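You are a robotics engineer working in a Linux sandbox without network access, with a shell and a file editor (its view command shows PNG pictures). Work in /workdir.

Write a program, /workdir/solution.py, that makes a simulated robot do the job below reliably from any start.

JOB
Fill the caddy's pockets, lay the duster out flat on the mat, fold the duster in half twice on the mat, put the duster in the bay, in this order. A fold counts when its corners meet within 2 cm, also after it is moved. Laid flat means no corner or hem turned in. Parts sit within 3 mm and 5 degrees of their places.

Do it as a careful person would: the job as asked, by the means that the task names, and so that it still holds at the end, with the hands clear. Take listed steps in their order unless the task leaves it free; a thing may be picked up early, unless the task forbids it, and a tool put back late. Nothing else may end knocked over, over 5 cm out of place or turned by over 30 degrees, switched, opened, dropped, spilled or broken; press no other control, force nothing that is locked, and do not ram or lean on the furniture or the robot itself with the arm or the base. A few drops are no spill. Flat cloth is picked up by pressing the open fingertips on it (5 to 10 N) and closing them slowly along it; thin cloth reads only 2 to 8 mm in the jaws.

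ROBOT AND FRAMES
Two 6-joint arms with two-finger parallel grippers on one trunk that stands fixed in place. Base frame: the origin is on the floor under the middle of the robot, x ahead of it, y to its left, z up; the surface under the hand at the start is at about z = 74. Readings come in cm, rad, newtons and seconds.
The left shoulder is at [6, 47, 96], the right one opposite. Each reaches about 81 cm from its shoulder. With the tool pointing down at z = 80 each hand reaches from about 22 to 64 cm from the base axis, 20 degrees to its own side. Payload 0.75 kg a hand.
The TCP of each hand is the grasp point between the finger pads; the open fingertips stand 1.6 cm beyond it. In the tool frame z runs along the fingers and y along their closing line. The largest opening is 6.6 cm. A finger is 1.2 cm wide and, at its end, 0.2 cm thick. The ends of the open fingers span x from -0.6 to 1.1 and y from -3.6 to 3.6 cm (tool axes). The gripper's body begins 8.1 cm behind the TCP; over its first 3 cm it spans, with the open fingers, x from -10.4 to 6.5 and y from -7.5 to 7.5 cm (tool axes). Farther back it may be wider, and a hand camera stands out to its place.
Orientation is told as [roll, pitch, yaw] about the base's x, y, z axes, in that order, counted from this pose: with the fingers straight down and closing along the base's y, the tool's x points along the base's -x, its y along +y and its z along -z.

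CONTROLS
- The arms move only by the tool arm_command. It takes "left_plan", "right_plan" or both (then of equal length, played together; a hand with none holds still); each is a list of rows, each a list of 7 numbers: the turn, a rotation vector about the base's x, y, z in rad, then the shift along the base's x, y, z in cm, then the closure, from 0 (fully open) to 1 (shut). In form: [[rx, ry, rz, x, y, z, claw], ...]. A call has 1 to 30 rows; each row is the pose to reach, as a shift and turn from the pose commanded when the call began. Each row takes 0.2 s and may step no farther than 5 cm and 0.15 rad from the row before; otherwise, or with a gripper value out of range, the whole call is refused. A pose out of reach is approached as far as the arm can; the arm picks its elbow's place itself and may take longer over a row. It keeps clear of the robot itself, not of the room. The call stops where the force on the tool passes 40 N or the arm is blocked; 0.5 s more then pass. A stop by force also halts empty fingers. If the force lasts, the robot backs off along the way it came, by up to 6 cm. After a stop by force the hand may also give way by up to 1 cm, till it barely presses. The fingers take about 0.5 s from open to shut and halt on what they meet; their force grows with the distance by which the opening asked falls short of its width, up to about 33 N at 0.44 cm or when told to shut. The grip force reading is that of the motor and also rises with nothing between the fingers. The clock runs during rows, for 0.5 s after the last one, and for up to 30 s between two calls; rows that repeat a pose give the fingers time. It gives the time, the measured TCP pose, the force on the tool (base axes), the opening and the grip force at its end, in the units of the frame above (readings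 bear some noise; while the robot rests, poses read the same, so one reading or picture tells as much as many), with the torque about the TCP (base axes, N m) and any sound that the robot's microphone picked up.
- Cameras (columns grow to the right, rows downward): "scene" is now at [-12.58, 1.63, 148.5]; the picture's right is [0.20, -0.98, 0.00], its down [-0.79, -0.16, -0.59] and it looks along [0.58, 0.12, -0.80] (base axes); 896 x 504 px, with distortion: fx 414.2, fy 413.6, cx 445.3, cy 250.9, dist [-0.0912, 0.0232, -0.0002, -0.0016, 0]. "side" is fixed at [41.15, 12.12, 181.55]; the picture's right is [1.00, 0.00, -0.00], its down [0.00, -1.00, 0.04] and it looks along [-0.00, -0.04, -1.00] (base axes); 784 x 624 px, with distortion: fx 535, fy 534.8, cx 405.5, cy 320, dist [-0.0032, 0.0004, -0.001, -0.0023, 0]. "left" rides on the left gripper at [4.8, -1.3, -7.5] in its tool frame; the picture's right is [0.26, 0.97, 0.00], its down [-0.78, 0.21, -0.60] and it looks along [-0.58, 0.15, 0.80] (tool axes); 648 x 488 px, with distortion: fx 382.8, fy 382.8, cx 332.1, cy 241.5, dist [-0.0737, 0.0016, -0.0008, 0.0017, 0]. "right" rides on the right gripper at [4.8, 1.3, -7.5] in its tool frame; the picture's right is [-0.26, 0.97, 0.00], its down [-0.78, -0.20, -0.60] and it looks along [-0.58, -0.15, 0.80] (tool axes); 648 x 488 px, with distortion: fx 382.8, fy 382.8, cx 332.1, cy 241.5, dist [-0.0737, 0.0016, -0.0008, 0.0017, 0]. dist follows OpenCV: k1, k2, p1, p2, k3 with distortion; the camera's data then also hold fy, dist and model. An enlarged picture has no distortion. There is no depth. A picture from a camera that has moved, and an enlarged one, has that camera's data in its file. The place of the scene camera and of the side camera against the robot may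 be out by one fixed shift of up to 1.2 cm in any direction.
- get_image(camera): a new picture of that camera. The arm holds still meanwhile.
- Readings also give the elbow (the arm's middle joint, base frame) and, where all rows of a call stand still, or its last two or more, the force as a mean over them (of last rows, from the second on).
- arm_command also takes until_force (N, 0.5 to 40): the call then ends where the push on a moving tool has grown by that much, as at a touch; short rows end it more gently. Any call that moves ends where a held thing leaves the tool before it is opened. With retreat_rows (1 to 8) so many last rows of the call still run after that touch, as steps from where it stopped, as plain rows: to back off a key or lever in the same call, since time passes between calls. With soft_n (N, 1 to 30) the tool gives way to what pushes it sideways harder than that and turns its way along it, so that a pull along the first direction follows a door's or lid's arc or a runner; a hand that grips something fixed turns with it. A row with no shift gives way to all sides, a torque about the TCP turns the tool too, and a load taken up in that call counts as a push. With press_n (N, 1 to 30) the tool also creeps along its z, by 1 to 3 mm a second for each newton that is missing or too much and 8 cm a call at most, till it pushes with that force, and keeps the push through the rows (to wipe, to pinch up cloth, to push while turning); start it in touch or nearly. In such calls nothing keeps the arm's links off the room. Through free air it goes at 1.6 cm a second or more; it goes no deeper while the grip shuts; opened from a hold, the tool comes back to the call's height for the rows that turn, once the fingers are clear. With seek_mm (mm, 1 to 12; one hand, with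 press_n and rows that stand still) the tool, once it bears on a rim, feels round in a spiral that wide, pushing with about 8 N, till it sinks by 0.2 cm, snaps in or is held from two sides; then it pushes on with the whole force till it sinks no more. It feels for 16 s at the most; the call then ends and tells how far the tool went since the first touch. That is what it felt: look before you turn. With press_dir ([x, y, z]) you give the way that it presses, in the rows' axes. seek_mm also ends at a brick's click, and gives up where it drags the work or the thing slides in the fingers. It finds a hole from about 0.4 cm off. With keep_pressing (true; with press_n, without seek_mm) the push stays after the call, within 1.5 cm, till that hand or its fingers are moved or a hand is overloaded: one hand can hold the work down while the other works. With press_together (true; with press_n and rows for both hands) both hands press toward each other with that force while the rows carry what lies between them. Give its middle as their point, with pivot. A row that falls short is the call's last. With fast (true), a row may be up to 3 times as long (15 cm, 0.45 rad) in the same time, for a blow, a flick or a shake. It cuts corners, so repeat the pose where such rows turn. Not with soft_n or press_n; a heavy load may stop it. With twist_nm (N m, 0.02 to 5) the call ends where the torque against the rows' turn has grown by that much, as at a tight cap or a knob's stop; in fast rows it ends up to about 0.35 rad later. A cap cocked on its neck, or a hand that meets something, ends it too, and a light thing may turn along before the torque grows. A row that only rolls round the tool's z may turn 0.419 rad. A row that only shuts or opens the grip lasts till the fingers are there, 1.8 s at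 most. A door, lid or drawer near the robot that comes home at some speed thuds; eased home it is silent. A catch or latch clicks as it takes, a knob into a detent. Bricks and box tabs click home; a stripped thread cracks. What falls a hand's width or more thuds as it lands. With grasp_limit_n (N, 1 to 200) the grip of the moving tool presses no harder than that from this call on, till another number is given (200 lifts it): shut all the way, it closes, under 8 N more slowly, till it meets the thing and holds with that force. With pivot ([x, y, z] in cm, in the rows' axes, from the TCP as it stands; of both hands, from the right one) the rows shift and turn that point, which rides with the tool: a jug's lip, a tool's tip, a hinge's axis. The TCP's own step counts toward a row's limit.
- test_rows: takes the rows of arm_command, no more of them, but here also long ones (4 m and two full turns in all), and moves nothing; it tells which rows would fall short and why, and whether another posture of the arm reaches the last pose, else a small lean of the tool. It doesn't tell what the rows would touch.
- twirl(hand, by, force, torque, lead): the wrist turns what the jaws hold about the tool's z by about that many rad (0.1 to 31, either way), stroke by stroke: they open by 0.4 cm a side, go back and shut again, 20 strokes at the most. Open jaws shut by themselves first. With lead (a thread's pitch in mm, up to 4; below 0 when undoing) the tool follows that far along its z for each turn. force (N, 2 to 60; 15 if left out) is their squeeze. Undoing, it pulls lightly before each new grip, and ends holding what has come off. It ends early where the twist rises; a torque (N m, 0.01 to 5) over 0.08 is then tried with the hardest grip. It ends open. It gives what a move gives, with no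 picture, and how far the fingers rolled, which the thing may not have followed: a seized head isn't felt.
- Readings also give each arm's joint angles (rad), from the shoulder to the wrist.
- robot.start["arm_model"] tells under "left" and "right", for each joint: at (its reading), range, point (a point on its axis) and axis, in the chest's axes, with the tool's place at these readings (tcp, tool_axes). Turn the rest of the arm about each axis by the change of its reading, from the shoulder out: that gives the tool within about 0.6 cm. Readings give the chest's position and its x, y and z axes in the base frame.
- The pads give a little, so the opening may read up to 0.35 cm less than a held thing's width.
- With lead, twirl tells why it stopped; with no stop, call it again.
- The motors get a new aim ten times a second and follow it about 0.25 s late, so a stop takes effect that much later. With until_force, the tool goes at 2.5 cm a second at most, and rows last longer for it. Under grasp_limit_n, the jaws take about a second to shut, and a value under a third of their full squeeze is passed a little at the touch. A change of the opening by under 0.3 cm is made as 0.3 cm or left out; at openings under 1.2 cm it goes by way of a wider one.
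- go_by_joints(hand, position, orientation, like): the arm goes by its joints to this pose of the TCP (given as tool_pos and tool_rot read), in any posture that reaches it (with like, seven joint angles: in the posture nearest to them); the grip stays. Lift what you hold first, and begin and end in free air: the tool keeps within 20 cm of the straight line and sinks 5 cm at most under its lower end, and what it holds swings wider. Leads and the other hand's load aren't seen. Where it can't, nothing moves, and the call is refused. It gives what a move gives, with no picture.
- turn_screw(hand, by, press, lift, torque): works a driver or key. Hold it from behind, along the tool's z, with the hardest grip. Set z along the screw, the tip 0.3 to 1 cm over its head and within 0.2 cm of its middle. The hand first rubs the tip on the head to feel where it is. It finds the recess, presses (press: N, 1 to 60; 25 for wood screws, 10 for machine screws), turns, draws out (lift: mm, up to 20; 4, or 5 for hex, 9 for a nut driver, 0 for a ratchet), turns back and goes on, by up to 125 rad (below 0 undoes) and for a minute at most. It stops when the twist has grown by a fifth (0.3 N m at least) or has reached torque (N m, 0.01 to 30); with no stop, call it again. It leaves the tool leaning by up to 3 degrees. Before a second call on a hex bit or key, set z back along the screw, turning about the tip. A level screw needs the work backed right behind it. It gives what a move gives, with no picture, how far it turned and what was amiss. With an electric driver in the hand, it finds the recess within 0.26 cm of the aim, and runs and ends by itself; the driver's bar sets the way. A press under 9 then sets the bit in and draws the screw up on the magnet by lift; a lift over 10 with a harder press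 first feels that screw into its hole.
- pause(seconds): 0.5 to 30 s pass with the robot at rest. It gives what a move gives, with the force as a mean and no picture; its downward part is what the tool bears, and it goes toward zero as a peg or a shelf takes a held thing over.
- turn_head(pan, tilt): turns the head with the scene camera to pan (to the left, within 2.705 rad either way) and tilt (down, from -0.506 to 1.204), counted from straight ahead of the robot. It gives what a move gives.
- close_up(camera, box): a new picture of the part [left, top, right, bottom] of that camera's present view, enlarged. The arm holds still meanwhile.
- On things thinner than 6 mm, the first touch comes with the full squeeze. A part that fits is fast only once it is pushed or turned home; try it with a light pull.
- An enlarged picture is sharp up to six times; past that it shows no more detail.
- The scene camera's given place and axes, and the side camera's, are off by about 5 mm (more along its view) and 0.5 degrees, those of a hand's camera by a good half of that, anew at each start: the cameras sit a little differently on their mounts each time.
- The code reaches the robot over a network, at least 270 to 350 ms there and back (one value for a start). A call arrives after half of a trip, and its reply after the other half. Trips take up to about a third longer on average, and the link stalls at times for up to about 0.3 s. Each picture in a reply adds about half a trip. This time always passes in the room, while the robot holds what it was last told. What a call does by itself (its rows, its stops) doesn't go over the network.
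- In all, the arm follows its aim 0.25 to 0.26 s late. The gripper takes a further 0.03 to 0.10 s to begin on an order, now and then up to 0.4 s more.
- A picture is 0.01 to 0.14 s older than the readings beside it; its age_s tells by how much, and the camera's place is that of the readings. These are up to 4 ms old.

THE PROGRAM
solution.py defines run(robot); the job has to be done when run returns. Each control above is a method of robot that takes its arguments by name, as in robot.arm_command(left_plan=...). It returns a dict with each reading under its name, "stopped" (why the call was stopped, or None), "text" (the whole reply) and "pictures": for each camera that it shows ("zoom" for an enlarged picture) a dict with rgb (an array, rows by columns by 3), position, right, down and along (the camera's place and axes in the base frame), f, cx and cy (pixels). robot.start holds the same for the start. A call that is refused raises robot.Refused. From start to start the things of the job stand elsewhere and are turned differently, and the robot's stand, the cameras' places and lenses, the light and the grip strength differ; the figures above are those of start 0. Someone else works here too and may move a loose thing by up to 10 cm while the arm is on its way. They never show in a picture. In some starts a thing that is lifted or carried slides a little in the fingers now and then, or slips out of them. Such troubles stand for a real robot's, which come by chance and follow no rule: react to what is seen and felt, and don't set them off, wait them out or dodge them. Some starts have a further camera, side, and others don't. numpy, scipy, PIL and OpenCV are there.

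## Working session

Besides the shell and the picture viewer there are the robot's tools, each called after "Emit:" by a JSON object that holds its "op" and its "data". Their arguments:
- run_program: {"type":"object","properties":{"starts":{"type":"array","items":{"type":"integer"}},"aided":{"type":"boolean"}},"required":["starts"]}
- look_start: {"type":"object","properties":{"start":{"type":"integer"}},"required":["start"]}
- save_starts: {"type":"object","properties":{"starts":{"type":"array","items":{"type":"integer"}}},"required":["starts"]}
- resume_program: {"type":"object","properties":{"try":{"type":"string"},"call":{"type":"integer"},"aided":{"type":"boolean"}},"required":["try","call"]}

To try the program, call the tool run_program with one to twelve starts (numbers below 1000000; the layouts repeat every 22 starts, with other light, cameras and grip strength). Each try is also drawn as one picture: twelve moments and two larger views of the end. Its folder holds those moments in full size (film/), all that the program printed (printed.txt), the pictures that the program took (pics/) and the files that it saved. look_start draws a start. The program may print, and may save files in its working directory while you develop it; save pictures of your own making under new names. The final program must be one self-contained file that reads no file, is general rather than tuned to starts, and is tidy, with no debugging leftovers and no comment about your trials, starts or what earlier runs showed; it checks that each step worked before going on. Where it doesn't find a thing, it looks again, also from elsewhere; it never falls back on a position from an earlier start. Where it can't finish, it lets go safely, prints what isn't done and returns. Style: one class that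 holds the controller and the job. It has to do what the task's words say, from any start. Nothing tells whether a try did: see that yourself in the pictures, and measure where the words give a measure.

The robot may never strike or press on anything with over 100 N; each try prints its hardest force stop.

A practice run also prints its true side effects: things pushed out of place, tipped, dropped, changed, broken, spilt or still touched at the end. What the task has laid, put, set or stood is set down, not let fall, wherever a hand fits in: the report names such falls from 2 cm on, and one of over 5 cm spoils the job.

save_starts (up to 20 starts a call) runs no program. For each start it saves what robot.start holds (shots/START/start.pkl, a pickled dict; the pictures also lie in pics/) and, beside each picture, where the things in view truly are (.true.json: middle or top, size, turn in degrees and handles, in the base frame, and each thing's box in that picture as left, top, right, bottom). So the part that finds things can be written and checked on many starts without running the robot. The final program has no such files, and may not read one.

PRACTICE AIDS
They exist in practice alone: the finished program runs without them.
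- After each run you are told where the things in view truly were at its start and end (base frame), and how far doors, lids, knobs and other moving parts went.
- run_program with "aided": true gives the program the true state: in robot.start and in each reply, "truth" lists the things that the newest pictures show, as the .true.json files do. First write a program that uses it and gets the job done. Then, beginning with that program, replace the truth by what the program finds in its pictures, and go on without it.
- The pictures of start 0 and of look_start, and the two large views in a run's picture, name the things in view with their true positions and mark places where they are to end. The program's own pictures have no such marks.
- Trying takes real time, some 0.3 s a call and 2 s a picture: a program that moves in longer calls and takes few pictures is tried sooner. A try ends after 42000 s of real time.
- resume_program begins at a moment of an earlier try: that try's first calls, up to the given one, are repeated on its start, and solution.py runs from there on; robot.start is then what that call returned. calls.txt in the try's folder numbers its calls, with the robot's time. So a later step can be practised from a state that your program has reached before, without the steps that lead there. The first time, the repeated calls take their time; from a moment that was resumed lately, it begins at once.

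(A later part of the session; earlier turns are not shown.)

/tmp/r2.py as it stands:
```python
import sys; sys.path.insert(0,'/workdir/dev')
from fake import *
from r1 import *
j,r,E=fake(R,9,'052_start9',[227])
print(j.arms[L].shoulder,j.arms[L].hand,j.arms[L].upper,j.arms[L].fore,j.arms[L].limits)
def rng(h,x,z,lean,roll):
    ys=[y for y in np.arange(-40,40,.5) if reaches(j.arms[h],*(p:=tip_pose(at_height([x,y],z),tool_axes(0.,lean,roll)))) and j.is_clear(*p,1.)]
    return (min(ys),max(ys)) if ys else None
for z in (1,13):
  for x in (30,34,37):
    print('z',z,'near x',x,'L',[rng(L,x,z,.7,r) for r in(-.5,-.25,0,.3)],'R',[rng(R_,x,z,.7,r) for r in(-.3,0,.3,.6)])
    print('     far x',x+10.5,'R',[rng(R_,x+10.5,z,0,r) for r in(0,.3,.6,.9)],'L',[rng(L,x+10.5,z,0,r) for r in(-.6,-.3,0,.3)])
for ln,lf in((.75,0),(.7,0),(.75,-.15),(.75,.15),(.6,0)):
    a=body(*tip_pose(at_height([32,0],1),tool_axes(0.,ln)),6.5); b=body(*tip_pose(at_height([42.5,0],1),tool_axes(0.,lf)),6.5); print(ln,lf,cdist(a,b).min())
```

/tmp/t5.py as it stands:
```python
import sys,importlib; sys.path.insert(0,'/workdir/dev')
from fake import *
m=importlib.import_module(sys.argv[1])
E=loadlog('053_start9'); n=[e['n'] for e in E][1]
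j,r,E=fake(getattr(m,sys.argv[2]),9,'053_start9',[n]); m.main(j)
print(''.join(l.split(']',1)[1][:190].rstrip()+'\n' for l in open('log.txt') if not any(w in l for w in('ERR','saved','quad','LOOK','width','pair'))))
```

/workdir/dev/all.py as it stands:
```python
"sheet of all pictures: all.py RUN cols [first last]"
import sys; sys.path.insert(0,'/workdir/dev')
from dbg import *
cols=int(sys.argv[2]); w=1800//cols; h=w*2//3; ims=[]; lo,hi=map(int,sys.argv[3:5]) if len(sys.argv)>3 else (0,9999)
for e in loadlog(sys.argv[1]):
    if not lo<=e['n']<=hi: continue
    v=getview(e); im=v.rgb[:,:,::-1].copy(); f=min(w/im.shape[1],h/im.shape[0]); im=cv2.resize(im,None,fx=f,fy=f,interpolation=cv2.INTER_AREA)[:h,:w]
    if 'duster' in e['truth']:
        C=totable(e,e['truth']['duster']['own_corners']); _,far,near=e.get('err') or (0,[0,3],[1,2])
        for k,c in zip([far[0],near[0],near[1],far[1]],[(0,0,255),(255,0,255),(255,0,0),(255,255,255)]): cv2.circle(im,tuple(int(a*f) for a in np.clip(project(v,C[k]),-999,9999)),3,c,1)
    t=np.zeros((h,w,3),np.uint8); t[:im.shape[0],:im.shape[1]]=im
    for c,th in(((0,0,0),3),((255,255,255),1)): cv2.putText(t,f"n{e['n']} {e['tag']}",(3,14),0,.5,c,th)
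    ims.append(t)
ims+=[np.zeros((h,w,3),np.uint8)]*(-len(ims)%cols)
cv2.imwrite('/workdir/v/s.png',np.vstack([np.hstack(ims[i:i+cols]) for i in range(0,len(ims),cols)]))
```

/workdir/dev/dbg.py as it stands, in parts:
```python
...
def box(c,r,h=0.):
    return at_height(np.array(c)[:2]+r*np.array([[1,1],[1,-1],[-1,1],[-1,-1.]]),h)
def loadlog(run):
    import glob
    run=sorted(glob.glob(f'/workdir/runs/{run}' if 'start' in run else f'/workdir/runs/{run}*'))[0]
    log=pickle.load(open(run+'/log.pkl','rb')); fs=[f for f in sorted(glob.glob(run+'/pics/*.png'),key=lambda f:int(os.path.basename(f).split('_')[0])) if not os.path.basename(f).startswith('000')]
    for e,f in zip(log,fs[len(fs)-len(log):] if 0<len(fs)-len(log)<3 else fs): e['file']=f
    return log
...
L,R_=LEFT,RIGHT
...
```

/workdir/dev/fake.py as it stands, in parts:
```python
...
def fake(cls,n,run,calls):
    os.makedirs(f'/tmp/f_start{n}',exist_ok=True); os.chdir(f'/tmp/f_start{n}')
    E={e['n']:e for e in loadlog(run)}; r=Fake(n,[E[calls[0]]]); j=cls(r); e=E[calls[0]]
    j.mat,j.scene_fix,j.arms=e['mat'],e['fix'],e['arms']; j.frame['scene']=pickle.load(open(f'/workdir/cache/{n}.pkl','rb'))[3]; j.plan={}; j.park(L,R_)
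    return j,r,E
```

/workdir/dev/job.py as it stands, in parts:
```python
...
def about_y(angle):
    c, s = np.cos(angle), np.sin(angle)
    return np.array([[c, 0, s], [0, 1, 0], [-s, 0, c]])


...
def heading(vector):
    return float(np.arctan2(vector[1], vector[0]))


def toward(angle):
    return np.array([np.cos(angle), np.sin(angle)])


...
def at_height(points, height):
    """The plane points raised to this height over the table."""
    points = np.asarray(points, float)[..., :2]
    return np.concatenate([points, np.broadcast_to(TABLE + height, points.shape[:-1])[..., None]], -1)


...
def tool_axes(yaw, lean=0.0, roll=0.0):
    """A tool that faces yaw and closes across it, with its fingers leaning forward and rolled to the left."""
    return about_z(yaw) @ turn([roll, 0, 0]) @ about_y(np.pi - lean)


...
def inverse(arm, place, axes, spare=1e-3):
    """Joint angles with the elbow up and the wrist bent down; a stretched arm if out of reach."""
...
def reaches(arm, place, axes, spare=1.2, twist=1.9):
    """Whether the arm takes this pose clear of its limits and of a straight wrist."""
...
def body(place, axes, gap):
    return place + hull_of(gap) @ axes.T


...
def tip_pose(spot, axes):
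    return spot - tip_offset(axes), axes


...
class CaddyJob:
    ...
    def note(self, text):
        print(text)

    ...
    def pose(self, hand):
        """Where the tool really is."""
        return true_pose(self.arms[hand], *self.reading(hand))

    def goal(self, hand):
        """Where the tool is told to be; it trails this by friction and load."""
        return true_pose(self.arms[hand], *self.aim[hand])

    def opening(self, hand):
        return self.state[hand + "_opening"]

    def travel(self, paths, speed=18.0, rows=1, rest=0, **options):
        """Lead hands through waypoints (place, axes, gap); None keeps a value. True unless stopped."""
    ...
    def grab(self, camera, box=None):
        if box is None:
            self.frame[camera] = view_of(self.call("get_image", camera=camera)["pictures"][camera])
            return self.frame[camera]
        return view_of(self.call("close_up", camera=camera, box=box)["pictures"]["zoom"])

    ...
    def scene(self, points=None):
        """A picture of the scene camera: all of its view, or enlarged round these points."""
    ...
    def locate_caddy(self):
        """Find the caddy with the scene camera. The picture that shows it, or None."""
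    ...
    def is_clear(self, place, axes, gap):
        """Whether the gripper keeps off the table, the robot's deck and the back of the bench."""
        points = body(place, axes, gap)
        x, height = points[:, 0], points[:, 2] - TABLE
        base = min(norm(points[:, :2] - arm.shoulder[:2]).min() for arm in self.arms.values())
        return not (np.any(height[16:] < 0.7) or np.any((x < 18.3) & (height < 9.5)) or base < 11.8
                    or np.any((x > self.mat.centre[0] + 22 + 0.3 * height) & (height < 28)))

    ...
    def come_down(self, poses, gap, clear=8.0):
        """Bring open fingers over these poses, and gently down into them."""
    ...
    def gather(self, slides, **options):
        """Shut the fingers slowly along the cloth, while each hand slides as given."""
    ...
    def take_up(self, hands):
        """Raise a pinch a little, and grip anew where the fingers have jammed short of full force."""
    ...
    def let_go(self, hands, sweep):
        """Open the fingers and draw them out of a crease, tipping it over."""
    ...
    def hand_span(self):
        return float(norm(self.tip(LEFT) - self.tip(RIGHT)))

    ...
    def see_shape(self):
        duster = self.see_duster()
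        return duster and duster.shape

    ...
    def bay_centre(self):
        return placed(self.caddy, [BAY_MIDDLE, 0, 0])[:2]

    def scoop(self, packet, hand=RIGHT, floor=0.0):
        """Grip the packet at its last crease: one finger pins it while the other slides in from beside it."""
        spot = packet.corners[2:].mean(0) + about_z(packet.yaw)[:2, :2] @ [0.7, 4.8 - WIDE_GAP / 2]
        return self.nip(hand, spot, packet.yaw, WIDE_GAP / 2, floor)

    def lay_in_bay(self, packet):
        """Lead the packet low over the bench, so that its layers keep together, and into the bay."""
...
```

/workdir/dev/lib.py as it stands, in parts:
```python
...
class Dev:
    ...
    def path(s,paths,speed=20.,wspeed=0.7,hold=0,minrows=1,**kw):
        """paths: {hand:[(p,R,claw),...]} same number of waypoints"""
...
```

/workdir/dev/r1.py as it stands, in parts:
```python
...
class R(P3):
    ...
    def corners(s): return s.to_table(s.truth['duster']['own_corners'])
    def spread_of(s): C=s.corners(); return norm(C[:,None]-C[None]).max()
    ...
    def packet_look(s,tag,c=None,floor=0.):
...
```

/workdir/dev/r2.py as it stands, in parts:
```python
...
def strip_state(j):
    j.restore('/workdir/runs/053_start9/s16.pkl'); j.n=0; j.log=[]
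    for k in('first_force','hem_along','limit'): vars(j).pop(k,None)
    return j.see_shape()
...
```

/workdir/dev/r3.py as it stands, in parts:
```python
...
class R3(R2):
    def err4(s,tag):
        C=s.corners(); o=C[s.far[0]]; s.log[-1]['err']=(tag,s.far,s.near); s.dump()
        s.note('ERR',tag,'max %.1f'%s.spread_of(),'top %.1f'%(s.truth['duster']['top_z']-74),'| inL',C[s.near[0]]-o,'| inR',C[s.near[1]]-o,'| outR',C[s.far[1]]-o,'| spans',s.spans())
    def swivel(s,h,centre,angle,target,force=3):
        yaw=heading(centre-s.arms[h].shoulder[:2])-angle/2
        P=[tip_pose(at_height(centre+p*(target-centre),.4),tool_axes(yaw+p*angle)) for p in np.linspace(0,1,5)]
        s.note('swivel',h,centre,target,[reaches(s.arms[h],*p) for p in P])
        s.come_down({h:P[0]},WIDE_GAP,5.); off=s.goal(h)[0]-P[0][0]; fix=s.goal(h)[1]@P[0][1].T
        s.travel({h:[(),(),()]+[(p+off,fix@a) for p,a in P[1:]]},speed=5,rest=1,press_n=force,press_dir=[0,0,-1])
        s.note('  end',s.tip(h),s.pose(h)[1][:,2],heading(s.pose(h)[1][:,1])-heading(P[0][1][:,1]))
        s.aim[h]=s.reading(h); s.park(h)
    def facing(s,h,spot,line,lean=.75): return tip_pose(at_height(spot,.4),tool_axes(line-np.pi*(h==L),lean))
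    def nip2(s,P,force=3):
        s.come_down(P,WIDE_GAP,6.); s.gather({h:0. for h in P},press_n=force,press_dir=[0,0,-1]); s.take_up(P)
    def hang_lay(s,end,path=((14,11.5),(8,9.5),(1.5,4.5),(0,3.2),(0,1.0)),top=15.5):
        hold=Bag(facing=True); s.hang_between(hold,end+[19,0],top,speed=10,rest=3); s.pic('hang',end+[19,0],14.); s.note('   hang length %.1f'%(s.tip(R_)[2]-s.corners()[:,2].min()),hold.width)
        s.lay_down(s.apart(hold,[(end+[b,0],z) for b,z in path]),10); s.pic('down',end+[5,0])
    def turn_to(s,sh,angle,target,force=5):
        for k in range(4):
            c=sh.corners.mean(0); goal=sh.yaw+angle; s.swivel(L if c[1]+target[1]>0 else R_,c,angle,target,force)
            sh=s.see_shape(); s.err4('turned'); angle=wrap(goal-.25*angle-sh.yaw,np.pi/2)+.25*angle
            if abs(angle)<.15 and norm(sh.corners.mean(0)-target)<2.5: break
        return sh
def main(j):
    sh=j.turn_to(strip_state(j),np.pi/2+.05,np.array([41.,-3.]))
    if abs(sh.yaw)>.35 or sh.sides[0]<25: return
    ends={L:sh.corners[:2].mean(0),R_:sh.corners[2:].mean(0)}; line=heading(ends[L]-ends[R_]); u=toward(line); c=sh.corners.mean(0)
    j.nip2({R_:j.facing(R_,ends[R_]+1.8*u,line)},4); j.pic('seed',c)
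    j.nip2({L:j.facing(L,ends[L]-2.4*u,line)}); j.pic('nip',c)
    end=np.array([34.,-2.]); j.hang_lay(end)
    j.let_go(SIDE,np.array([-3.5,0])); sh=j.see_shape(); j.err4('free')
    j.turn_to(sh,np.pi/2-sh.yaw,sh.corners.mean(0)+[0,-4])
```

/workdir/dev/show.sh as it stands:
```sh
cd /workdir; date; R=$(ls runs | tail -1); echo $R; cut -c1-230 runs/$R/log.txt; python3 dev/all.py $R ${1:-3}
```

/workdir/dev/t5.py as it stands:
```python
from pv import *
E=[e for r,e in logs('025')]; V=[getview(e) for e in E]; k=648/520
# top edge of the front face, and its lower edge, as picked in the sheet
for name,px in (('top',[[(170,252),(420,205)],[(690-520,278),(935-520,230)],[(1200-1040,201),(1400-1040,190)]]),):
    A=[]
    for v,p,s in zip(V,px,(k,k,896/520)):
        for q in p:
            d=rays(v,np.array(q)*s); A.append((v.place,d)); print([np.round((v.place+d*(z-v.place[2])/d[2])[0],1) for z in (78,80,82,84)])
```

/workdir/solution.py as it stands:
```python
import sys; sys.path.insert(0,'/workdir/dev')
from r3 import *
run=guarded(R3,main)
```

View /workdir/v/s.png

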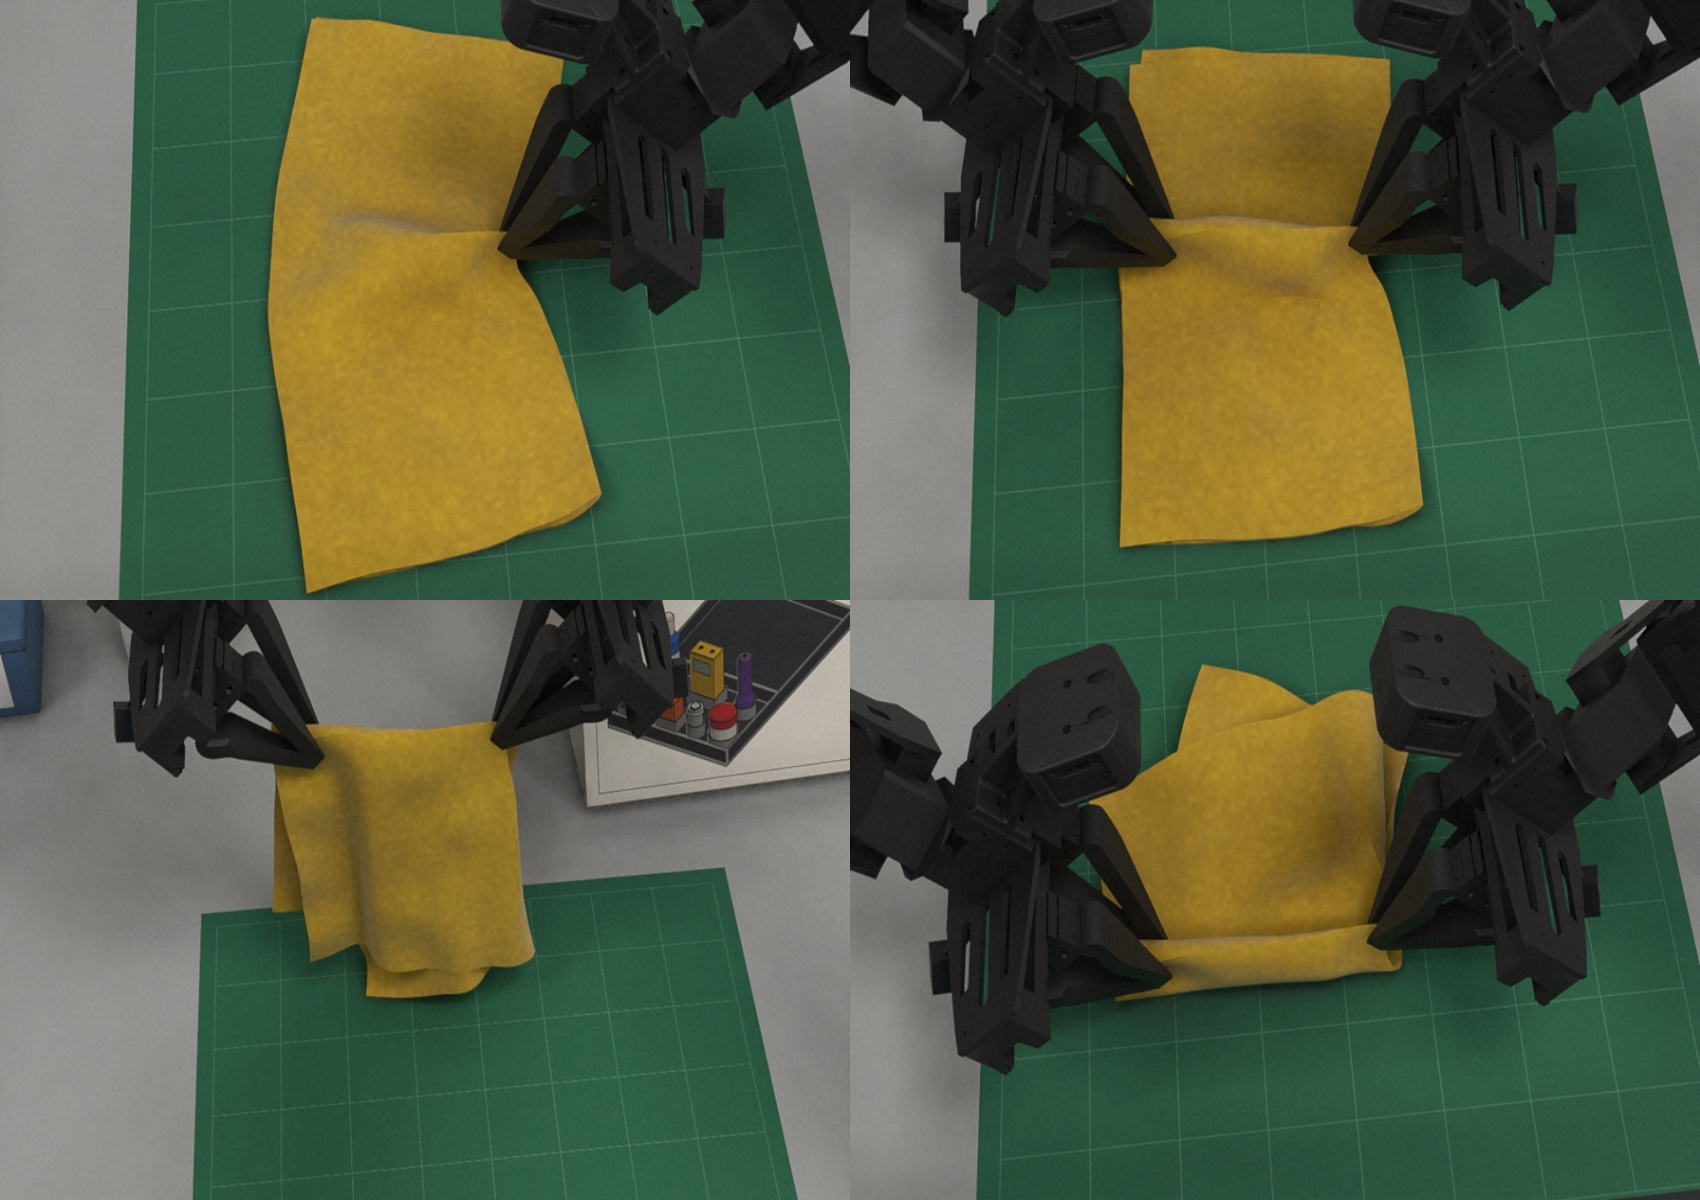

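```bash
cd /workdir; python3 - <<'E'
import re,glob,numpy as np
O=[]
for f in sorted(glob.glob('runs/0[3-7]*/log.txt')):
    for l in open(f):
        if '  up ' in l:
            for o,g in re.findall(r'o=([\d.]+) g=([-\d.]+)',l): O.append((float(o),float(g),int(f[5:8])))
O=np.array(O); print(len(O))
for lo,hi in((30,52),(53,70)):
    m=(O[:,2]>=lo)&(O[:,2]<=hi); print(lo,hi,np.histogram(O[m,0],[0,.08,.16,.26,.4,.55,.7,.9,1.1,1.3,1.6,3,7])[0])
print(O[(O[:,0]>.55)&(O[:,2]>=53)])
E
grep -h "  up " runs/052_start*/log.txt | grep -E "o=(0\.[6-9]|1\.)" | cut -c1-150 | head
```

```text
2889
30 52 [ 456  109 1818  317   77   17   23   20    7    1    0    0]
53 70 [ 0  1 22 18  2  0  0  0  1  0  0  0]
[[ 1.18 30.3  70.  ]]
[562|p71|t1340|r5416]   up l [33.38 10.32 75.87] o=0.69 g=25.5 r [33.13 -7.29 75.45] o=0.22 g=32.8
[568|p68|t1313|r5330]   up l [32.87  6.2  75.12] o=0.98 g=30.5 r [ 39.46 -13.7   75.33] o=0.0 g=25.2
[408|p62|t937|r3440]   up l [ 34.1  -16.12  74.72] o=1.17 g=21.6 r [ 43.62 -26.82  75.84] o=0.0 g=20.2
[547|p69|t1286|r5206]   up l [26.81 -2.56 75.06] o=0.24 g=26.1 r [ 28.43 -20.9   75.74] o=1.21 g=24.2
[488|p56|t1083|r4427]   up l [49.25 -3.32 79.29] o=0.62 g=16.4 r [ 54.54 -18.93  74.46] o=0.24 g=28.2
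[673|p69|t1513|r6677]   up l [31.   -9.23 74.62] o=0.72 g=14.2 r [ 33.7  -20.09  76.02] o=0.84 g=27.4
[689|p70|t1552|r6947]   up l [31.11  4.56 76.31] o=0.22 g=27.9 r [32.22 -5.22 76.24] o=0.79 g=19.2
[675|p77|t1607|r6331]   up l [47.71 16.47 76.56] o=0.8 g=19.0 r [44.19  5.13 75.86] o=0.22 g=26.9
[315|p62|t718|r2365]   up l [48.83  3.28 74.28] o=1.13 g=29.9 r [35.55  7.34 74.39] o=0.2 g=29.6
[336|p63|t774|r2686]   up l [44.81  0.65 74.36] o=1.05 g=27.7 r [33.82 -5.04 75.03] o=0.25 g=12.9
```

```bash
cd /workdir; python3 - <<'E'
s=open('dev/r3.py').read()
s=s.replace("s.gather({h:0. for h in P},press_n=force,press_dir=[0,0,-1]); s.take_up(P)","""s.gather({h:0. for h in P},press_n=force,press_dir=[0,0,-1]); s.take_up(P)
        for h,(p,a) in P.items():
            for side in (1,-1):
                if s.opening(h)>.6:
                    top=s.goal(h)[0]; s.travel({h:[(p+.3*UP,),(),(None,None,2.4),(p+.3*UP+.7*side*a[:,1],),(None,None,0.),(top,)]},rest=1); s.note('  unjam',s.opening(h))""")
s=s.replace("s.swivel(L if c[1]+target[1]>0 else R_,c,angle,target,force)","s.swivel(L if c[1]+target[1]>0 else R_,c,1.15*angle,target,force)")
s=s.replace("    j.turn_to(sh,np.pi/2-sh.yaw,sh.corners.mean(0)+[0,-4])","    if j.spread_of()<4: j.stow2(sh)")
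s=s.replace("def main(j):","""    def stow2(s,sh):
        sh=s.turn_to(sh,np.pi/2-sh.yaw,sh.corners.mean(0)+[0,-4]); s.locate_caddy()
        if s.scoop(sh): s.pic('scoop',sh.centre); s.lay_in_bay(sh); s.packet_look('bay',s.bay_centre(),FLOOR)
def main(j):""")
open('dev/r3.py','w').write(s)
E
```

```text
(no output)
```

Emit:
{"op": "resume_program", "data": {"try": "053_start9", "call": 243, "aided": true}}

```text
start 9: the program ran to its end; ended at 615 s after 40 calls; force stops 0; side effects: none; picture: runs/071_start9/film.png
truly, at the start (base frame, cm): lens cleaner bottle middle [56.5, -36.7, 78.8], turned 165.0 degrees; pocket line tester middle [27.2, -33.4, 77.4], turned 69.0 degrees; pocket torch middle [35.5, -31.1, 77.8], turned 45.0 degrees; fuse case middle [42.3, -34.2, 75.8], turned 6.0 degrees; spare lock relay middle [41.6, -25.8, 75.9], turned 62.0 degrees; spare push switch middle [48.1, -28.5, 75.8], turned -164.0 degrees; small screw pot middle [50.2, -36.2, 76.0], turned -158.0 degrees; duster middle [39.4, 13.9, 75.5], its own corners [[44.1, 20.2, 74.1], [40.2, 14.9, 74.1], [29.0, 5.1, 74.1], [29.5, 14.5, 74.1]], 28% lying open; mat top [39.6, -6.0, 74.0], turned -90.0 degrees; bay top [45.6, -52.5, 74.4], turned -90.0 degrees; service caddy middle [38.8, -52.5, 75.2], turned -90.0 degrees; leaflet middle [74.3, -35.7, 87.3], turned -87.0 degrees
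truly, at the end (base frame, cm): lens cleaner bottle middle [32.6, -45.7, 79.2], turned 164.0 degrees; pocket line tester middle [32.7, -52.5, 77.8], turned 89.0 degrees; pocket torch middle [32.6, -59.4, 78.2], turned 43.0 degrees; fuse case middle [26.0, -45.1, 76.2], turned -90.0 degrees; spare lock relay middle [26.0, -50.4, 76.3], turned 90.0 degrees; spare push switch middle [26.1, -54.9, 76.2], turned 46.0 degrees; small screw pot middle [26.0, -59.9, 76.4], turned 171.0 degrees; duster middle [35.6, -0.7, 74.5], its own corners [[42.9, 5.0, 74.1], [44.1, 5.7, 74.1], [42.2, 7.2, 74.1], [40.0, 6.1, 74.1]], 29% lying open; mat top [39.6, -6.0, 74.0], turned -90.0 degrees; bay top [45.7, -52.5, 74.4], turned -90.0 degrees; service caddy middle [38.8, -52.5, 75.2], turned -90.0 degrees
```

```bash
sh /workdir/dev/show.sh
```

```text
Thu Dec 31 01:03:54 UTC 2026
071_start9
[1|p1|t506|r2] LOOK 0.51 at [-2.4   2.59] [15.05 29.79 15.01 29.38] -3 [0.49 1.22 0.42 0.1 ] 1.12 0.03 true 0.51 top 1.8 [29.1, 0.4, 29.2, 0.9, 28.9, 29.4]
[1|p1|t506|r2] swivel right [37.26 -3.4 ] [41. -3.] [True, True, True, True, True]
[4|p1|t515|r15]   at r e=[0.12 0.41 0.08] lean=0 F=0.8
[5|p1|t519|r42]   end [40.75 -2.16 74.01] [ 0.    0.04 -1.  ] -4.414961655582663
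[7|p2|t524|r54] LOOK 0.50 at [1.43 3.95] [29.78 15.   28.41 14.87] -26 [0.84 0.36 1.02 0.12] 0.69 0.09 true 0.51 top 1.6 [29.1, 0.3, 29.2, 0.7, 28.9, 29.4]
[7|p2|t524|r55] ERR turned max 29.4 top 1.6 | inL [-0.  -0.7 -0.1] | inR [ 26.25 -13.19  -0.1 ] | outR [ 26.16 -12.89   0.  ] | spans [29.16 29.08]
[7|p2|t524|r55] swivel right [41.15 -2.04] [41. -3.] [True, True, True, True, True]
[10|p2|t532|r64]   at r e=[0.19 0.11 0.07] lean=0 F=2.4
[11|p2|t535|r79]   end [41.   -2.43 73.97] [ 0.01  0.02 -1.  ] 0.5185148188027346
[13|p3|t540|r90] LOOK 0.50 at [1.09 3.26] [29.97 14.85 28.91 14.73] -1 [0.8  0.09 0.94 0.12] 0.62 0.09 true 0.5 top 1.5 [29.2, 0.3, 29.3, 0.7, 29.0, 29.5]
[13|p3|t540|r90] ERR turned max 29.5 top 1.5 | inL [ 0.3 -0.6 -0.1] | inR [29.5 -1.  -0.1] | outR [29.3 -0.8  0. ] | spans [29.31 29.2 ]
[16|p3|t548|r101]   at r e=[-0.01  0.06 -0.  ] lean=43 F=2.6
[18|p3|t554|r131]   up r [40.44 -8.16 75.49] o=1.05 g=28.6
[19|p3|t557|r141]   unjam 0.97
[20|p3|t560|r152]   unjam 0.36
[21|p4|t560|r154] ERR seed max 28.7 top 3.8 | inL [ 0.4 -0.3 -0.1] | inR [28.7 -1.  -0.1] | outR [28.6 -0.8  0. ] | spans [28.61 28.31]
[24|p4|t568|r187]   at l e=[-0.09  0.03  0.09] lean=43 F=2.6
[26|p4|t583|r278]   up l [40.82  2.2  75.26] o=0.9 g=32.4
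[27|p4|t586|r292]   unjam 0.99
[28|p4|t588|r304]   unjam 0.42
[29|p5|t588|r307] ERR nip max 22.3 top 4.6 | inL [ 0.1 -0.3 -0.1] | inR [22.3  -0.28 -0.1 ] | outR [22.    0.32  0.  ] | spans [22.  22.2]
[31|p6|t593|r331] ERR hang max 4.0 top 18.8 | inL [ 0.5  0.6 -0.4] | inR [ 2.8   1.09 -0.6 ] | outR [3.41 1.99 0.3 ] | spans [3.96 2.36]
[31|p6|t593|r331]    hang length 11.8 11.773621029473878
[37|p7|t601|r381] ERR down max 3.6 top 4.3 | inL [ 2.4  -1.11  0.  ] | inR [ 3.4  -0.11  0.  ] | outR [3.6  0.19 0.1 ] | spans [3.61 1.41]
[40|p8|t614|r420] LOOK 0.28 at [-3.37  5.12] [16.82 15.03 14.64 16.09] 3 [1.7  0.62 0.54 1.26] 1.53 0.11 true 0.29 top 2.8 [1.4, 2.4, 2.5, 3.1, 2.3, 4.1]
[40|p8|t614|r420] ERR free max 4.1 top 2.8 | inL [ 2.9  -1.11  0.  ] | inR [ 4.1  -0.41  0.  ] | outR [2.2  1.09 0.  ] | spans [2.46 1.39]
```

View /workdir/v/s.png

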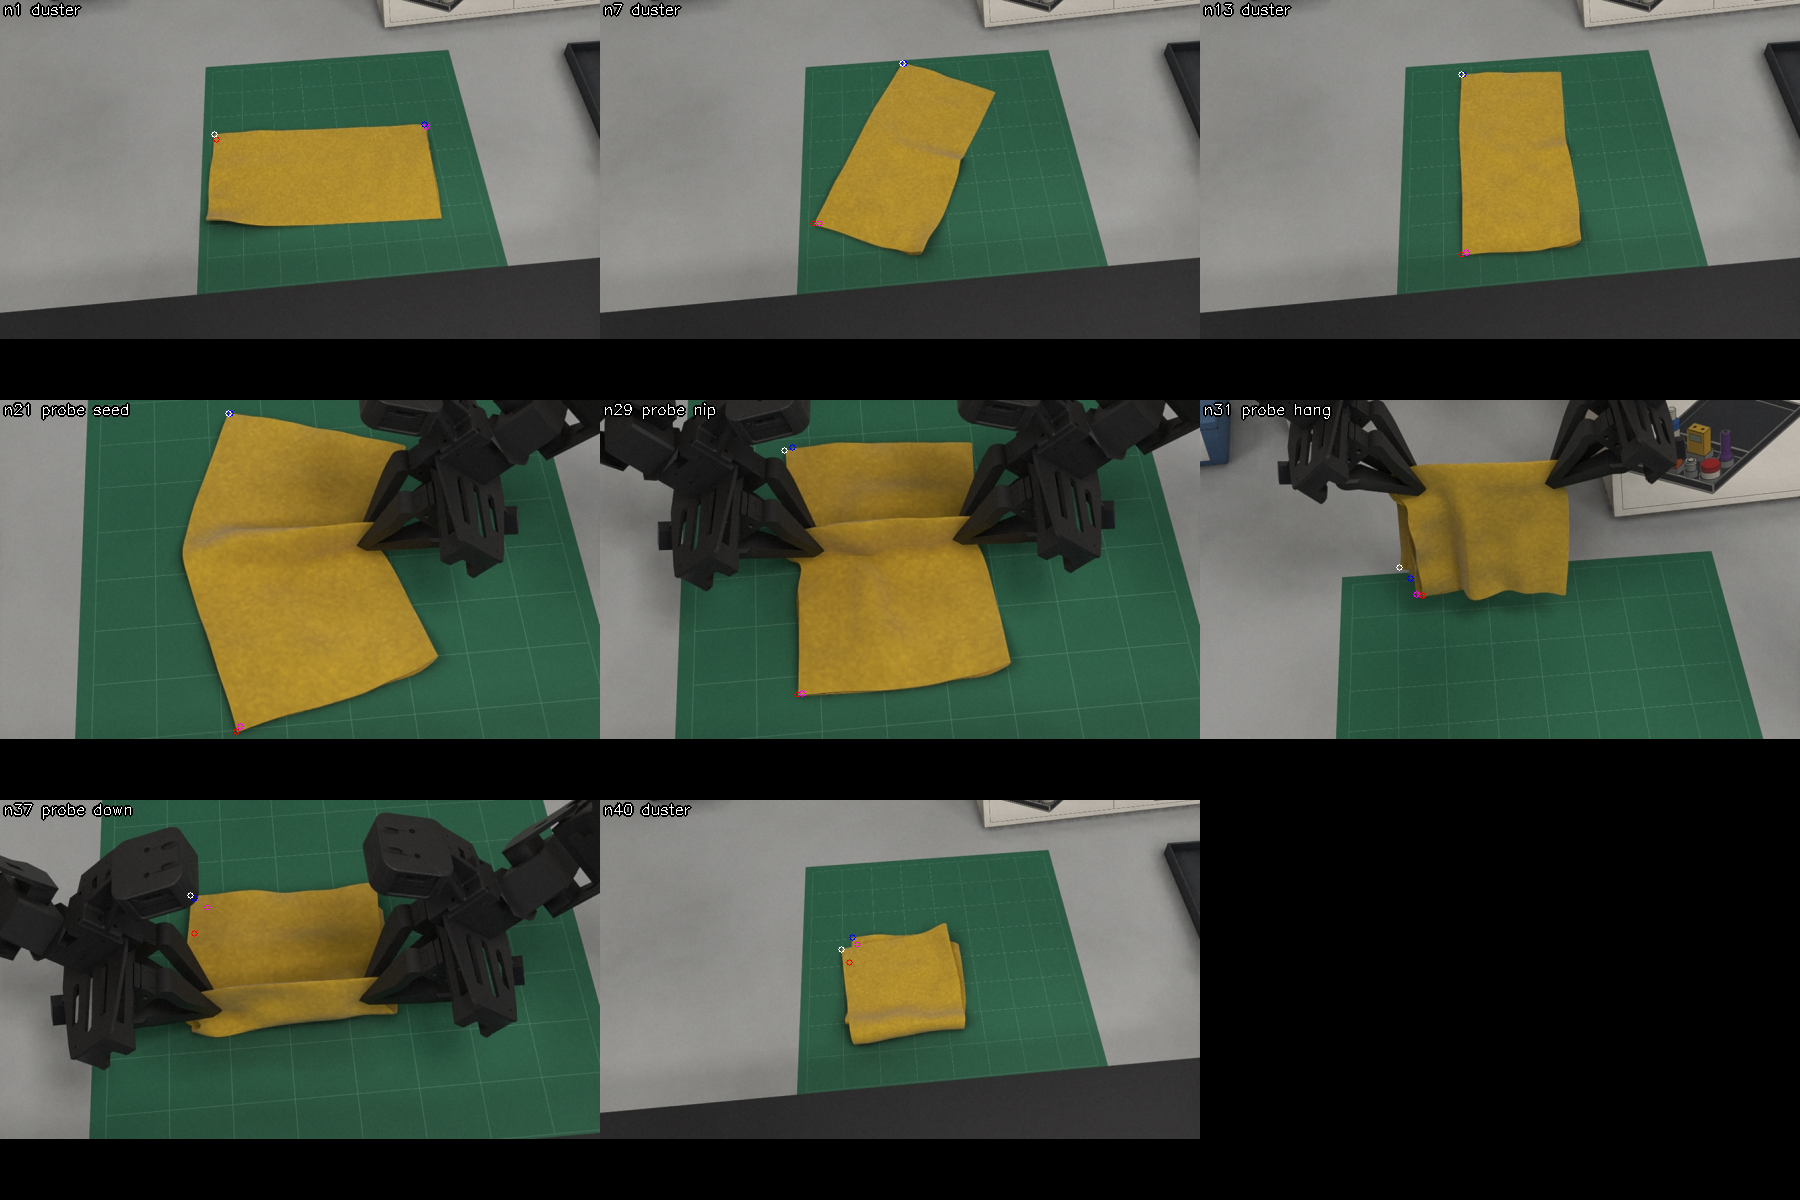

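```bash
cd /workdir; cat > dev/r4.py <<'E'
from r3 import *
class R4(R3):
    def hpic(s,h,tag): s.tag='hand '+tag; s.grab(h); s.tag=None
    def nip2(s,P,force=3,gap=WIDE_GAP):
        s.come_down(P,gap,6.); s.gather({h:0. for h in P},press_n=force,press_dir=[0,0,-1]); s.take_up(P)
        for h,(p,a) in P.items():
            s.hpic(h,'o=%.2f'%s.opening(h))
            for k in range(3):
                if s.opening(h)>.6:
                    top=s.goal(h)[0]; q=p+.6*UP; w=1.*a[:,1]
                    s.travel({h:[(q,),(),(None,None,1.7),(q+w,),(q-w,),(q,None,0.),(top,)]},rest=1,speed=9); s.note('  unjam',s.opening(h))
    def line(s,hold,c,z,rho):
        P={h:tip_pose(at_height(c+[0,SIDE[h]*hold.width/2],z),about_y(-rho)@tool_axes(-SIDE[h]*np.pi/2,.75)) for h in SIDE}
        if not all(reaches(s.arms[h],*P[h]) and s.is_clear(*P[h],0.) for h in SIDE): s.note('BAD',c,z,rho)
        return P
    def relay(s,hold,end,path,tag,pic=True):
        s.travel({h:[s.line(hold,end+[8,0],10,0.)[h],s.line(hold,end+[path[0][0]+2,0],16,0.)[h]] for h in SIDE},speed=12,rest=3)
        s.tag='probe hang'; s.scene(box(end+[17,0],14,10.)); s.err4('hang'); H=s.tip(R_)[2]-s.corners()[:,2].min(); s.note('   H %.1f'%H)
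        for b,z,rho in path:
            P=s.line(hold,end+[b,0],H+z if z<=0 else z,rho)
            s.travel({h:[(p+(s.goal(h)[0]-s.pose(h)[0])*UP,a)] for h,(p,a) in P.items()},speed=10)
        s.pic(tag,end+[5,0])
PATHS={
 'A 45':[(17,-.5,0),(11,-1.5,0),(0,1.,0)],
 'B 45 roll':[(17,-.5,0),(11,-1.5,.2),(5,5.5,.5),(0,1.,.55)],
 'C steep roll':[(16,-.5,0),(8,-2.5,.3),(0,1.,.55)],
 'D drag roll':[(19,-.5,.2),(15,-2.,.5),(5,3.,.55),(0,1.,.55)],
 'E bigroll':[(17,-.5,.5),(11,-2.,.8),(4,4.,.8),(0,1.2,.55)],
}
def main(j):
    sh=j.turn_to(strip_state(j),np.pi/2+.05,np.array([41.,-3.]))
    ends={L:sh.corners[:2].mean(0),R_:sh.corners[2:].mean(0)}; line=heading(ends[L]-ends[R_]); u=toward(line); c=sh.corners.mean(0)
    j.nip2({R_:j.facing(R_,ends[R_]+1.8*u,line)},4); j.pic('seed',c)
    j.nip2({L:j.facing(L,ends[L]-2.4*u,line,.56)}); j.pic('nip',c)
    end=np.array([35.,-2.]); hold=Bag(width=j.hand_span()+.8)
    for k,p in PATHS.items(): j.relay(hold,end,p,k)
    j.let_go(SIDE,np.array([-3.5,0])); sh=j.see_shape(); j.err4('free')
E
sed -i 's/r3 import/r4 import/; s/R3/R4/' solution.py; python3 - <<'E'
import sys; sys.path.insert(0,'/workdir/dev')
from r4 import *
from fake import *
E=loadlog('053_start9'); n=[e['n'] for e in E][1]
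j,r,E=fake(R4,9,'053_start9',[n]); strip_state(j)
for k,p in PATHS.items():
    for b,z,rho in p:
        P=j.line(Bag(width=11.5),np.array([35.+b,-2]),12+z if z<=0 else z,rho); print(k,b,[(reaches(j.arms[h],*P[h]),j.is_clear(*P[h],0.)) for h in SIDE],round(cdist(body(*P[L],0.),body(*P[R_],0.)).min(),1))
print(cdist(body(*j.facing(L,[41,2.2],np.pi/2,.56),6.5),body(*tip_pose(at_height([41,-8.2],1.5),tool_axes(np.pi/2,.75)),0.)).min())
E
```

```text
A 45 17 [(True, True), (True, True)] 5.8
A 45 11 [(True, True), (True, True)] 5.8
A 45 0 [(True, True), (True, True)] 5.8
B 45 roll 17 [(True, True), (True, True)] 5.8
B 45 roll 11 [(True, True), (True, True)] 5.8
B 45 roll 5 [(False, True), (False, True)] 5.8
B 45 roll 0 [(False, True), (False, True)] 5.8
C steep roll 16 [(True, True), (True, True)] 5.8
C steep roll 8 [(True, True), (True, True)] 5.8
C steep roll 0 [(False, True), (False, True)] 5.8
D drag roll 19 [(True, True), (True, True)] 5.8
D drag roll 15 [(True, True), (True, True)] 5.8
D drag roll 5 [(False, True), (False, True)] 5.8
D drag roll 0 [(False, True), (False, True)] 5.8
E bigroll 17 [(True, True), (True, True)] 5.8
E bigroll 11 [(False, True), (False, True)] 5.8
E bigroll 4 [(False, True), (False, True)] 5.8
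E bigroll 0 [(False, True), (False, True)] 5.8
2.5922158435390927
```

```bash
cd /workdir; python3 - <<'E'
import sys; sys.path.insert(0,'/workdir/dev')
from r4 import *
from fake import *
E=loadlog('053_start9'); n=[e['n'] for e in E][1]
j,r,E=fake(R4,9,'053_start9',[n]); strip_state(j); print(j.arms[L].limits)
for x,z in((52,11.5),(46,10),(40,5.5),(35,1),(30,1)):
    for rho in (0,.2,.35,.5):
        P=j.line(Bag(width=11.5),np.array([x,0]),z,rho); print(x,z,rho,inverse(j.arms[R_],*P[R_]))
E
```

```text
[[-3.05  3.05]
 [-1.82  1.22]
 [ 0.03  3.11]
 [-3.05  3.05]
 [-1.83  2.2 ]
 [-3.05  3.05]]
52 11.5 0 [ 0.53  0.79  1.16  0.81  0.94 -1.45]
52 11.5 0.2 [ 0.57  0.7   1.34  0.87  0.71 -1.65]
52 11.5 0.35 [ 0.59  0.65  1.46  0.97  0.54 -1.85]
52 11.5 0.5 [ 0.62  0.62  1.56  1.2   0.39 -2.17]
46 10 0 [ 0.6   0.65  1.48  0.93  0.78 -1.59]
46 10 0.2 [ 0.64  0.58  1.62  1.04  0.56 -1.82]
46 10 0.35 [ 0.67  0.55  1.71  1.23  0.41 -2.09]
46 10 0.5 [ 0.7   0.53  1.8   1.63  0.3  -2.57]
40 5.5 0 [ 0.67  0.62  1.73  1.18  0.61 -1.84]
40 5.5 0.2 [ 0.72  0.57  1.85  1.44  0.43 -2.2 ]
40 5.5 0.35 [ 0.76  0.55  1.93  1.84  0.34 -2.67]
40 5.5 0.5 [0.81 0.54 1.99 2.4  0.33 2.99]
35 1 0 [ 0.75  0.65  1.9   1.52  0.52 -2.18]
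35 1 0.2 [ 0.81  0.62  1.99  1.96  0.4  -2.7 ]
35 1 0.35 [0.86 0.61 2.05 2.42 0.4  3.08]
35 1 0.5 [0.91 0.62 2.1  2.83 0.47 2.63]
30 1 0 [ 0.85  0.59  2.04  1.77  0.48 -2.36]
30 1 0.2 [ 0.92  0.57  2.12  2.28  0.4  -2.94]
30 1 0.35 [0.98 0.57 2.18 2.72 0.43 2.87]
30 1 0.5 [1.04 0.59 2.21 3.05 0.53 2.51]
```

```bash
cd /workdir; python3 - <<'E'
import sys; sys.path.insert(0,'/workdir/dev')
from r4 import *
from fake import *
E=loadlog('053_start9'); n=[e['n'] for e in E][1]
j,r,E=fake(R4,9,'053_start9',[n]); strip_state(j)
for y in (0,4,9):
  for x,z in((28,15),(32,11.5),(37,10),(43,5.5),(46,1),(49,1)):
    print(y,x,z,[ ''.join('Y' if reaches(j.arms[h],*P[h]) and j.is_clear(*P[h],0.) else '-' for h in SIDE) for rho in (0,-.1,-.2,-.3,-.4,-.5,-.6) for P in [j.line(Bag(width=11.5),np.array([x,y]),z,rho)]],
       [ ''.join('Y' if reaches(j.arms[h],*P[h]) and j.is_clear(*P[h],0.) else '-' for h in SIDE) for rho in (0,.1,.2,.3,.4) for P in [j.line(Bag(width=11.5),np.array([83-x,y]),z,rho)]])
E
```

```text
0 28 15 ['YY', 'YY', 'YY', 'YY', 'YY', 'YY', 'YY'] ['YY', 'YY', 'YY', 'YY', 'YY']
0 32 11.5 ['YY', 'YY', 'YY', 'YY', 'YY', 'YY', 'YY'] ['YY', 'YY', 'YY', 'YY', 'YY']
0 37 10 ['YY', 'YY', 'YY', 'YY', 'YY', 'YY', 'YY'] ['YY', 'YY', 'YY', 'YY', 'YY']
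0 43 5.5 ['YY', 'YY', 'YY', 'YY', 'YY', 'YY', 'YY'] ['YY', 'YY', 'YY', 'YY', '-Y']
0 46 1 ['YY', 'YY', 'YY', 'YY', 'YY', 'YY', 'Y-'] ['YY', 'YY', 'YY', '--', '--']
0 49 1 ['YY', 'YY', 'YY', 'YY', 'YY', '--', '--'] ['YY', 'YY', '--', '--', '--']
4 28 15 ['YY', 'YY', 'YY', 'YY', 'YY', 'YY', 'YY'] ['YY', 'YY', 'YY', 'YY', 'YY']
4 32 11.5 ['YY', 'YY', 'YY', 'YY', 'YY', 'YY', 'YY'] ['YY', 'YY', 'YY', 'YY', 'YY']
4 37 10 ['YY', 'YY', 'YY', 'YY', 'YY', 'YY', 'YY'] ['YY', 'YY', 'YY', 'YY', 'YY']
4 43 5.5 ['YY', 'YY', 'YY', 'YY', 'YY', 'YY', 'YY'] ['YY', 'YY', 'YY', 'YY', '-Y']
4 46 1 ['YY', 'YY', 'YY', 'YY', 'YY', 'Y-', 'Y-'] ['YY', 'YY', 'YY', '--', '--']
4 49 1 ['YY', 'YY', 'YY', 'YY', 'Y-', 'Y-', '--'] ['YY', 'YY', '-Y', '--', '--']
9 28 15 ['YY', 'YY', 'YY', 'YY', 'YY', 'YY', 'YY'] ['Y-', 'Y-', 'YY', 'YY', 'YY']
9 32 11.5 ['YY', 'YY', 'YY', 'YY', 'YY', 'YY', 'YY'] ['YY', 'YY', 'YY', 'YY', 'YY']
9 37 10 ['YY', 'YY', 'YY', 'YY', 'YY', 'YY', 'YY'] ['YY', 'YY', 'YY', 'YY', 'YY']
9 43 5.5 ['YY', 'YY', 'YY', 'YY', 'YY', 'YY', 'Y-'] ['YY', 'YY', 'YY', 'YY', '--']
9 46 1 ['YY', 'YY', 'YY', 'Y-', 'Y-', 'Y-', 'Y-'] ['YY', 'YY', 'YY', '--', '--']
9 49 1 ['YY', 'Y-', 'Y-', 'Y-', 'Y-', 'Y-', 'Y-'] ['YY', 'YY', '-Y', '--', '--']
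```

```bash
cd /workdir; python3 - <<'E'
s=open('dev/r4.py').read()
a=s.index('    def relay'); 
s=s[:a]+'''    def relay(s,hold,way,path,tag,y=-2.):
        end=np.array([35. if way<0 else 46.,y]); back=np.array([-way,0.]); mid=(s.tip(L)+s.tip(R_))[:2]/2
        s.travel({h:[s.line(hold,(mid+[40.5,y])/2,10,0.)[h],s.line(hold,end+(path[0][0]+1)*back,15.5,0.)[h]] for h in SIDE},speed=12,rest=3)
        s.tag='probe hang'; s.scene(box(end+17*back,14,10.)); s.err4('hang'); H=s.tip(R_)[2]-s.corners()[:,2].min(); s.note('   H %.1f'%H)
        for b,z,rho in path:
            P=s.line(hold,end+b*back,H+z if z<=0 else z,-way*rho)
            s.travel({h:[(p+(s.goal(h)[0]-s.pose(h)[0])*UP,a)] for h,(p,a) in P.items()},speed=10)
        s.pic(tag,end+5*back)
PATHS={
 'A 45':(-1,[(17,-.5,0),(11,-1.5,0),(0,1.,0)]),
 'B 45 roll.2':(-1,[(17,-.5,.3),(11,-1.5,.4),(5,5.5,.28),(0,1.,.15)]),
 'C steep':(-1,[(16,-.5,0),(7.5,-2.5,.0),(0,1.,.0)]),
 'D out 45 roll':(1,[(16,-.5,.2),(11,-1.5,.4),(5,5.5,.5),(0,1.,.5)]),
 'E out drag roll':(1,[(18,-.5,.3),(15,-2.,.5),(5,3.,.5),(0,1.,.5)]),
 'F out steep roll':(1,[(16,-.5,.3),(8,-2.5,.5),(0,1.,.5)]),
}
def main(j):
    sh=j.turn_to(strip_state(j),np.pi/2+.05,np.array([41.,-3.]))
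    ends={L:sh.corners[:2].mean(0),R_:sh.corners[2:].mean(0)}; line=heading(ends[L]-ends[R_]); u=toward(line); c=sh.corners.mean(0)
    j.nip2({R_:j.facing(R_,ends[R_]+1.8*u,line)},4); j.pic('seed',c)
    j.nip2({L:j.facing(L,ends[L]-2.4*u,line,.56)}); j.pic('nip',c)
    hold=Bag(width=j.hand_span()+.8)
    for k,(w,p) in PATHS.items(): j.relay(hold,w,p,k)
    j.let_go(SIDE,np.array([3.5,0])); sh=j.see_shape(); j.err4('free')
'''
open('dev/r4.py','w').write(s)
E
python3 /tmp/t5.py r4 R4 | tail -22
```

```text
   at r e=[0. 0. 0.] lean=0 F=0.3
   end [41.  -3.  74.4] [ 0. -0. -1.] -4.4192695313654555
 swivel right [37.26 -3.41] [41. -3.] [True, True, True, True, True]
   at r e=[ 0. -0.  0.] lean=0 F=0.3
   end [41.  -3.  74.4] [ 0.  0. -1.] 0.05750000000000011
 swivel right [37.26 -3.41] [41. -3.] [True, True, True, True, True]
   at r e=[-0. -0.  0.] lean=0 F=0.3
   end [41.  -3.  74.4] [-0. -0. -1.] 0.05750000000000011
 swivel right [37.26 -3.41] [41. -3.] [True, True, True, True, True]
   at r e=[-0. -0.  0.] lean=0 F=0.3
   end [41.  -3.  74.4] [-0. -0. -1.] 0.05750000000000011
   at r e=[0. 0. 0.] lean=43 F=0.3
   up r [ 36.52 -16.38  77.2 ] o=0.4 g=30
   at l e=[ 0. -0.  0.] lean=32 F=-1.1
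   up l [37.96  8.97 77.2 ] o=0.4 g=30
    H 14.7
    H 14.7
    H 14.7
    H 14.7
    H 14.7
    H 14.7
```

Emit:
{"op": "resume_program", "data": {"try": "053_start9", "call": 243, "aided": true}}

```text
start 9: the program ran to its end; ended at 631 s after 66 calls; force stops 0; side effects: none; picture: runs/072_start9/film.png
truly, at the start (base frame, cm): lens cleaner bottle middle [56.5, -36.7, 78.8], turned 165.0 degrees; pocket line tester middle [27.2, -33.4, 77.4], turned 69.0 degrees; pocket torch middle [35.5, -31.1, 77.8], turned 45.0 degrees; fuse case middle [42.3, -34.2, 75.8], turned 6.0 degrees; spare lock relay middle [41.6, -25.8, 75.9], turned 62.0 degrees; spare push switch middle [48.1, -28.5, 75.8], turned -164.0 degrees; small screw pot middle [50.2, -36.2, 76.0], turned -158.0 degrees; duster middle [39.4, 13.9, 75.5], its own corners [[44.1, 20.2, 74.1], [40.2, 14.9, 74.1], [29.0, 5.1, 74.1], [29.5, 14.5, 74.1]], 28% lying open; mat top [39.6, -6.0, 74.0], turned -90.0 degrees; bay top [45.6, -52.5, 74.4], turned -90.0 degrees; service caddy middle [38.8, -52.5, 75.2], turned -90.0 degrees; leaflet middle [74.3, -35.7, 87.3], turned -87.0 degrees
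truly, at the end (base frame, cm): lens cleaner bottle middle [32.6, -45.7, 79.2], turned 164.0 degrees; pocket line tester middle [32.7, -52.5, 77.8], turned 89.0 degrees; pocket torch middle [32.6, -59.4, 78.2], turned 43.0 degrees; fuse case middle [26.0, -45.1, 76.2], turned -90.0 degrees; spare lock relay middle [26.0, -50.4, 76.3], turned 90.0 degrees; spare push switch middle [26.1, -54.9, 76.2], turned 46.0 degrees; small screw pot middle [26.0, -59.9, 76.4], turned 171.0 degrees; duster middle [40.5, -1.6, 74.8], its own corners [[32.8, 3.6, 74.6], [32.9, 5.7, 74.1], [36.9, 8.3, 74.8], [33.5, 2.5, 75.2]], 28% lying open; mat top [39.6, -6.0, 74.0], turned -90.0 degrees; bay top [45.7, -52.5, 74.4], turned -90.0 degrees; service caddy middle [38.8, -52.5, 75.2], turned -90.0 degrees
```

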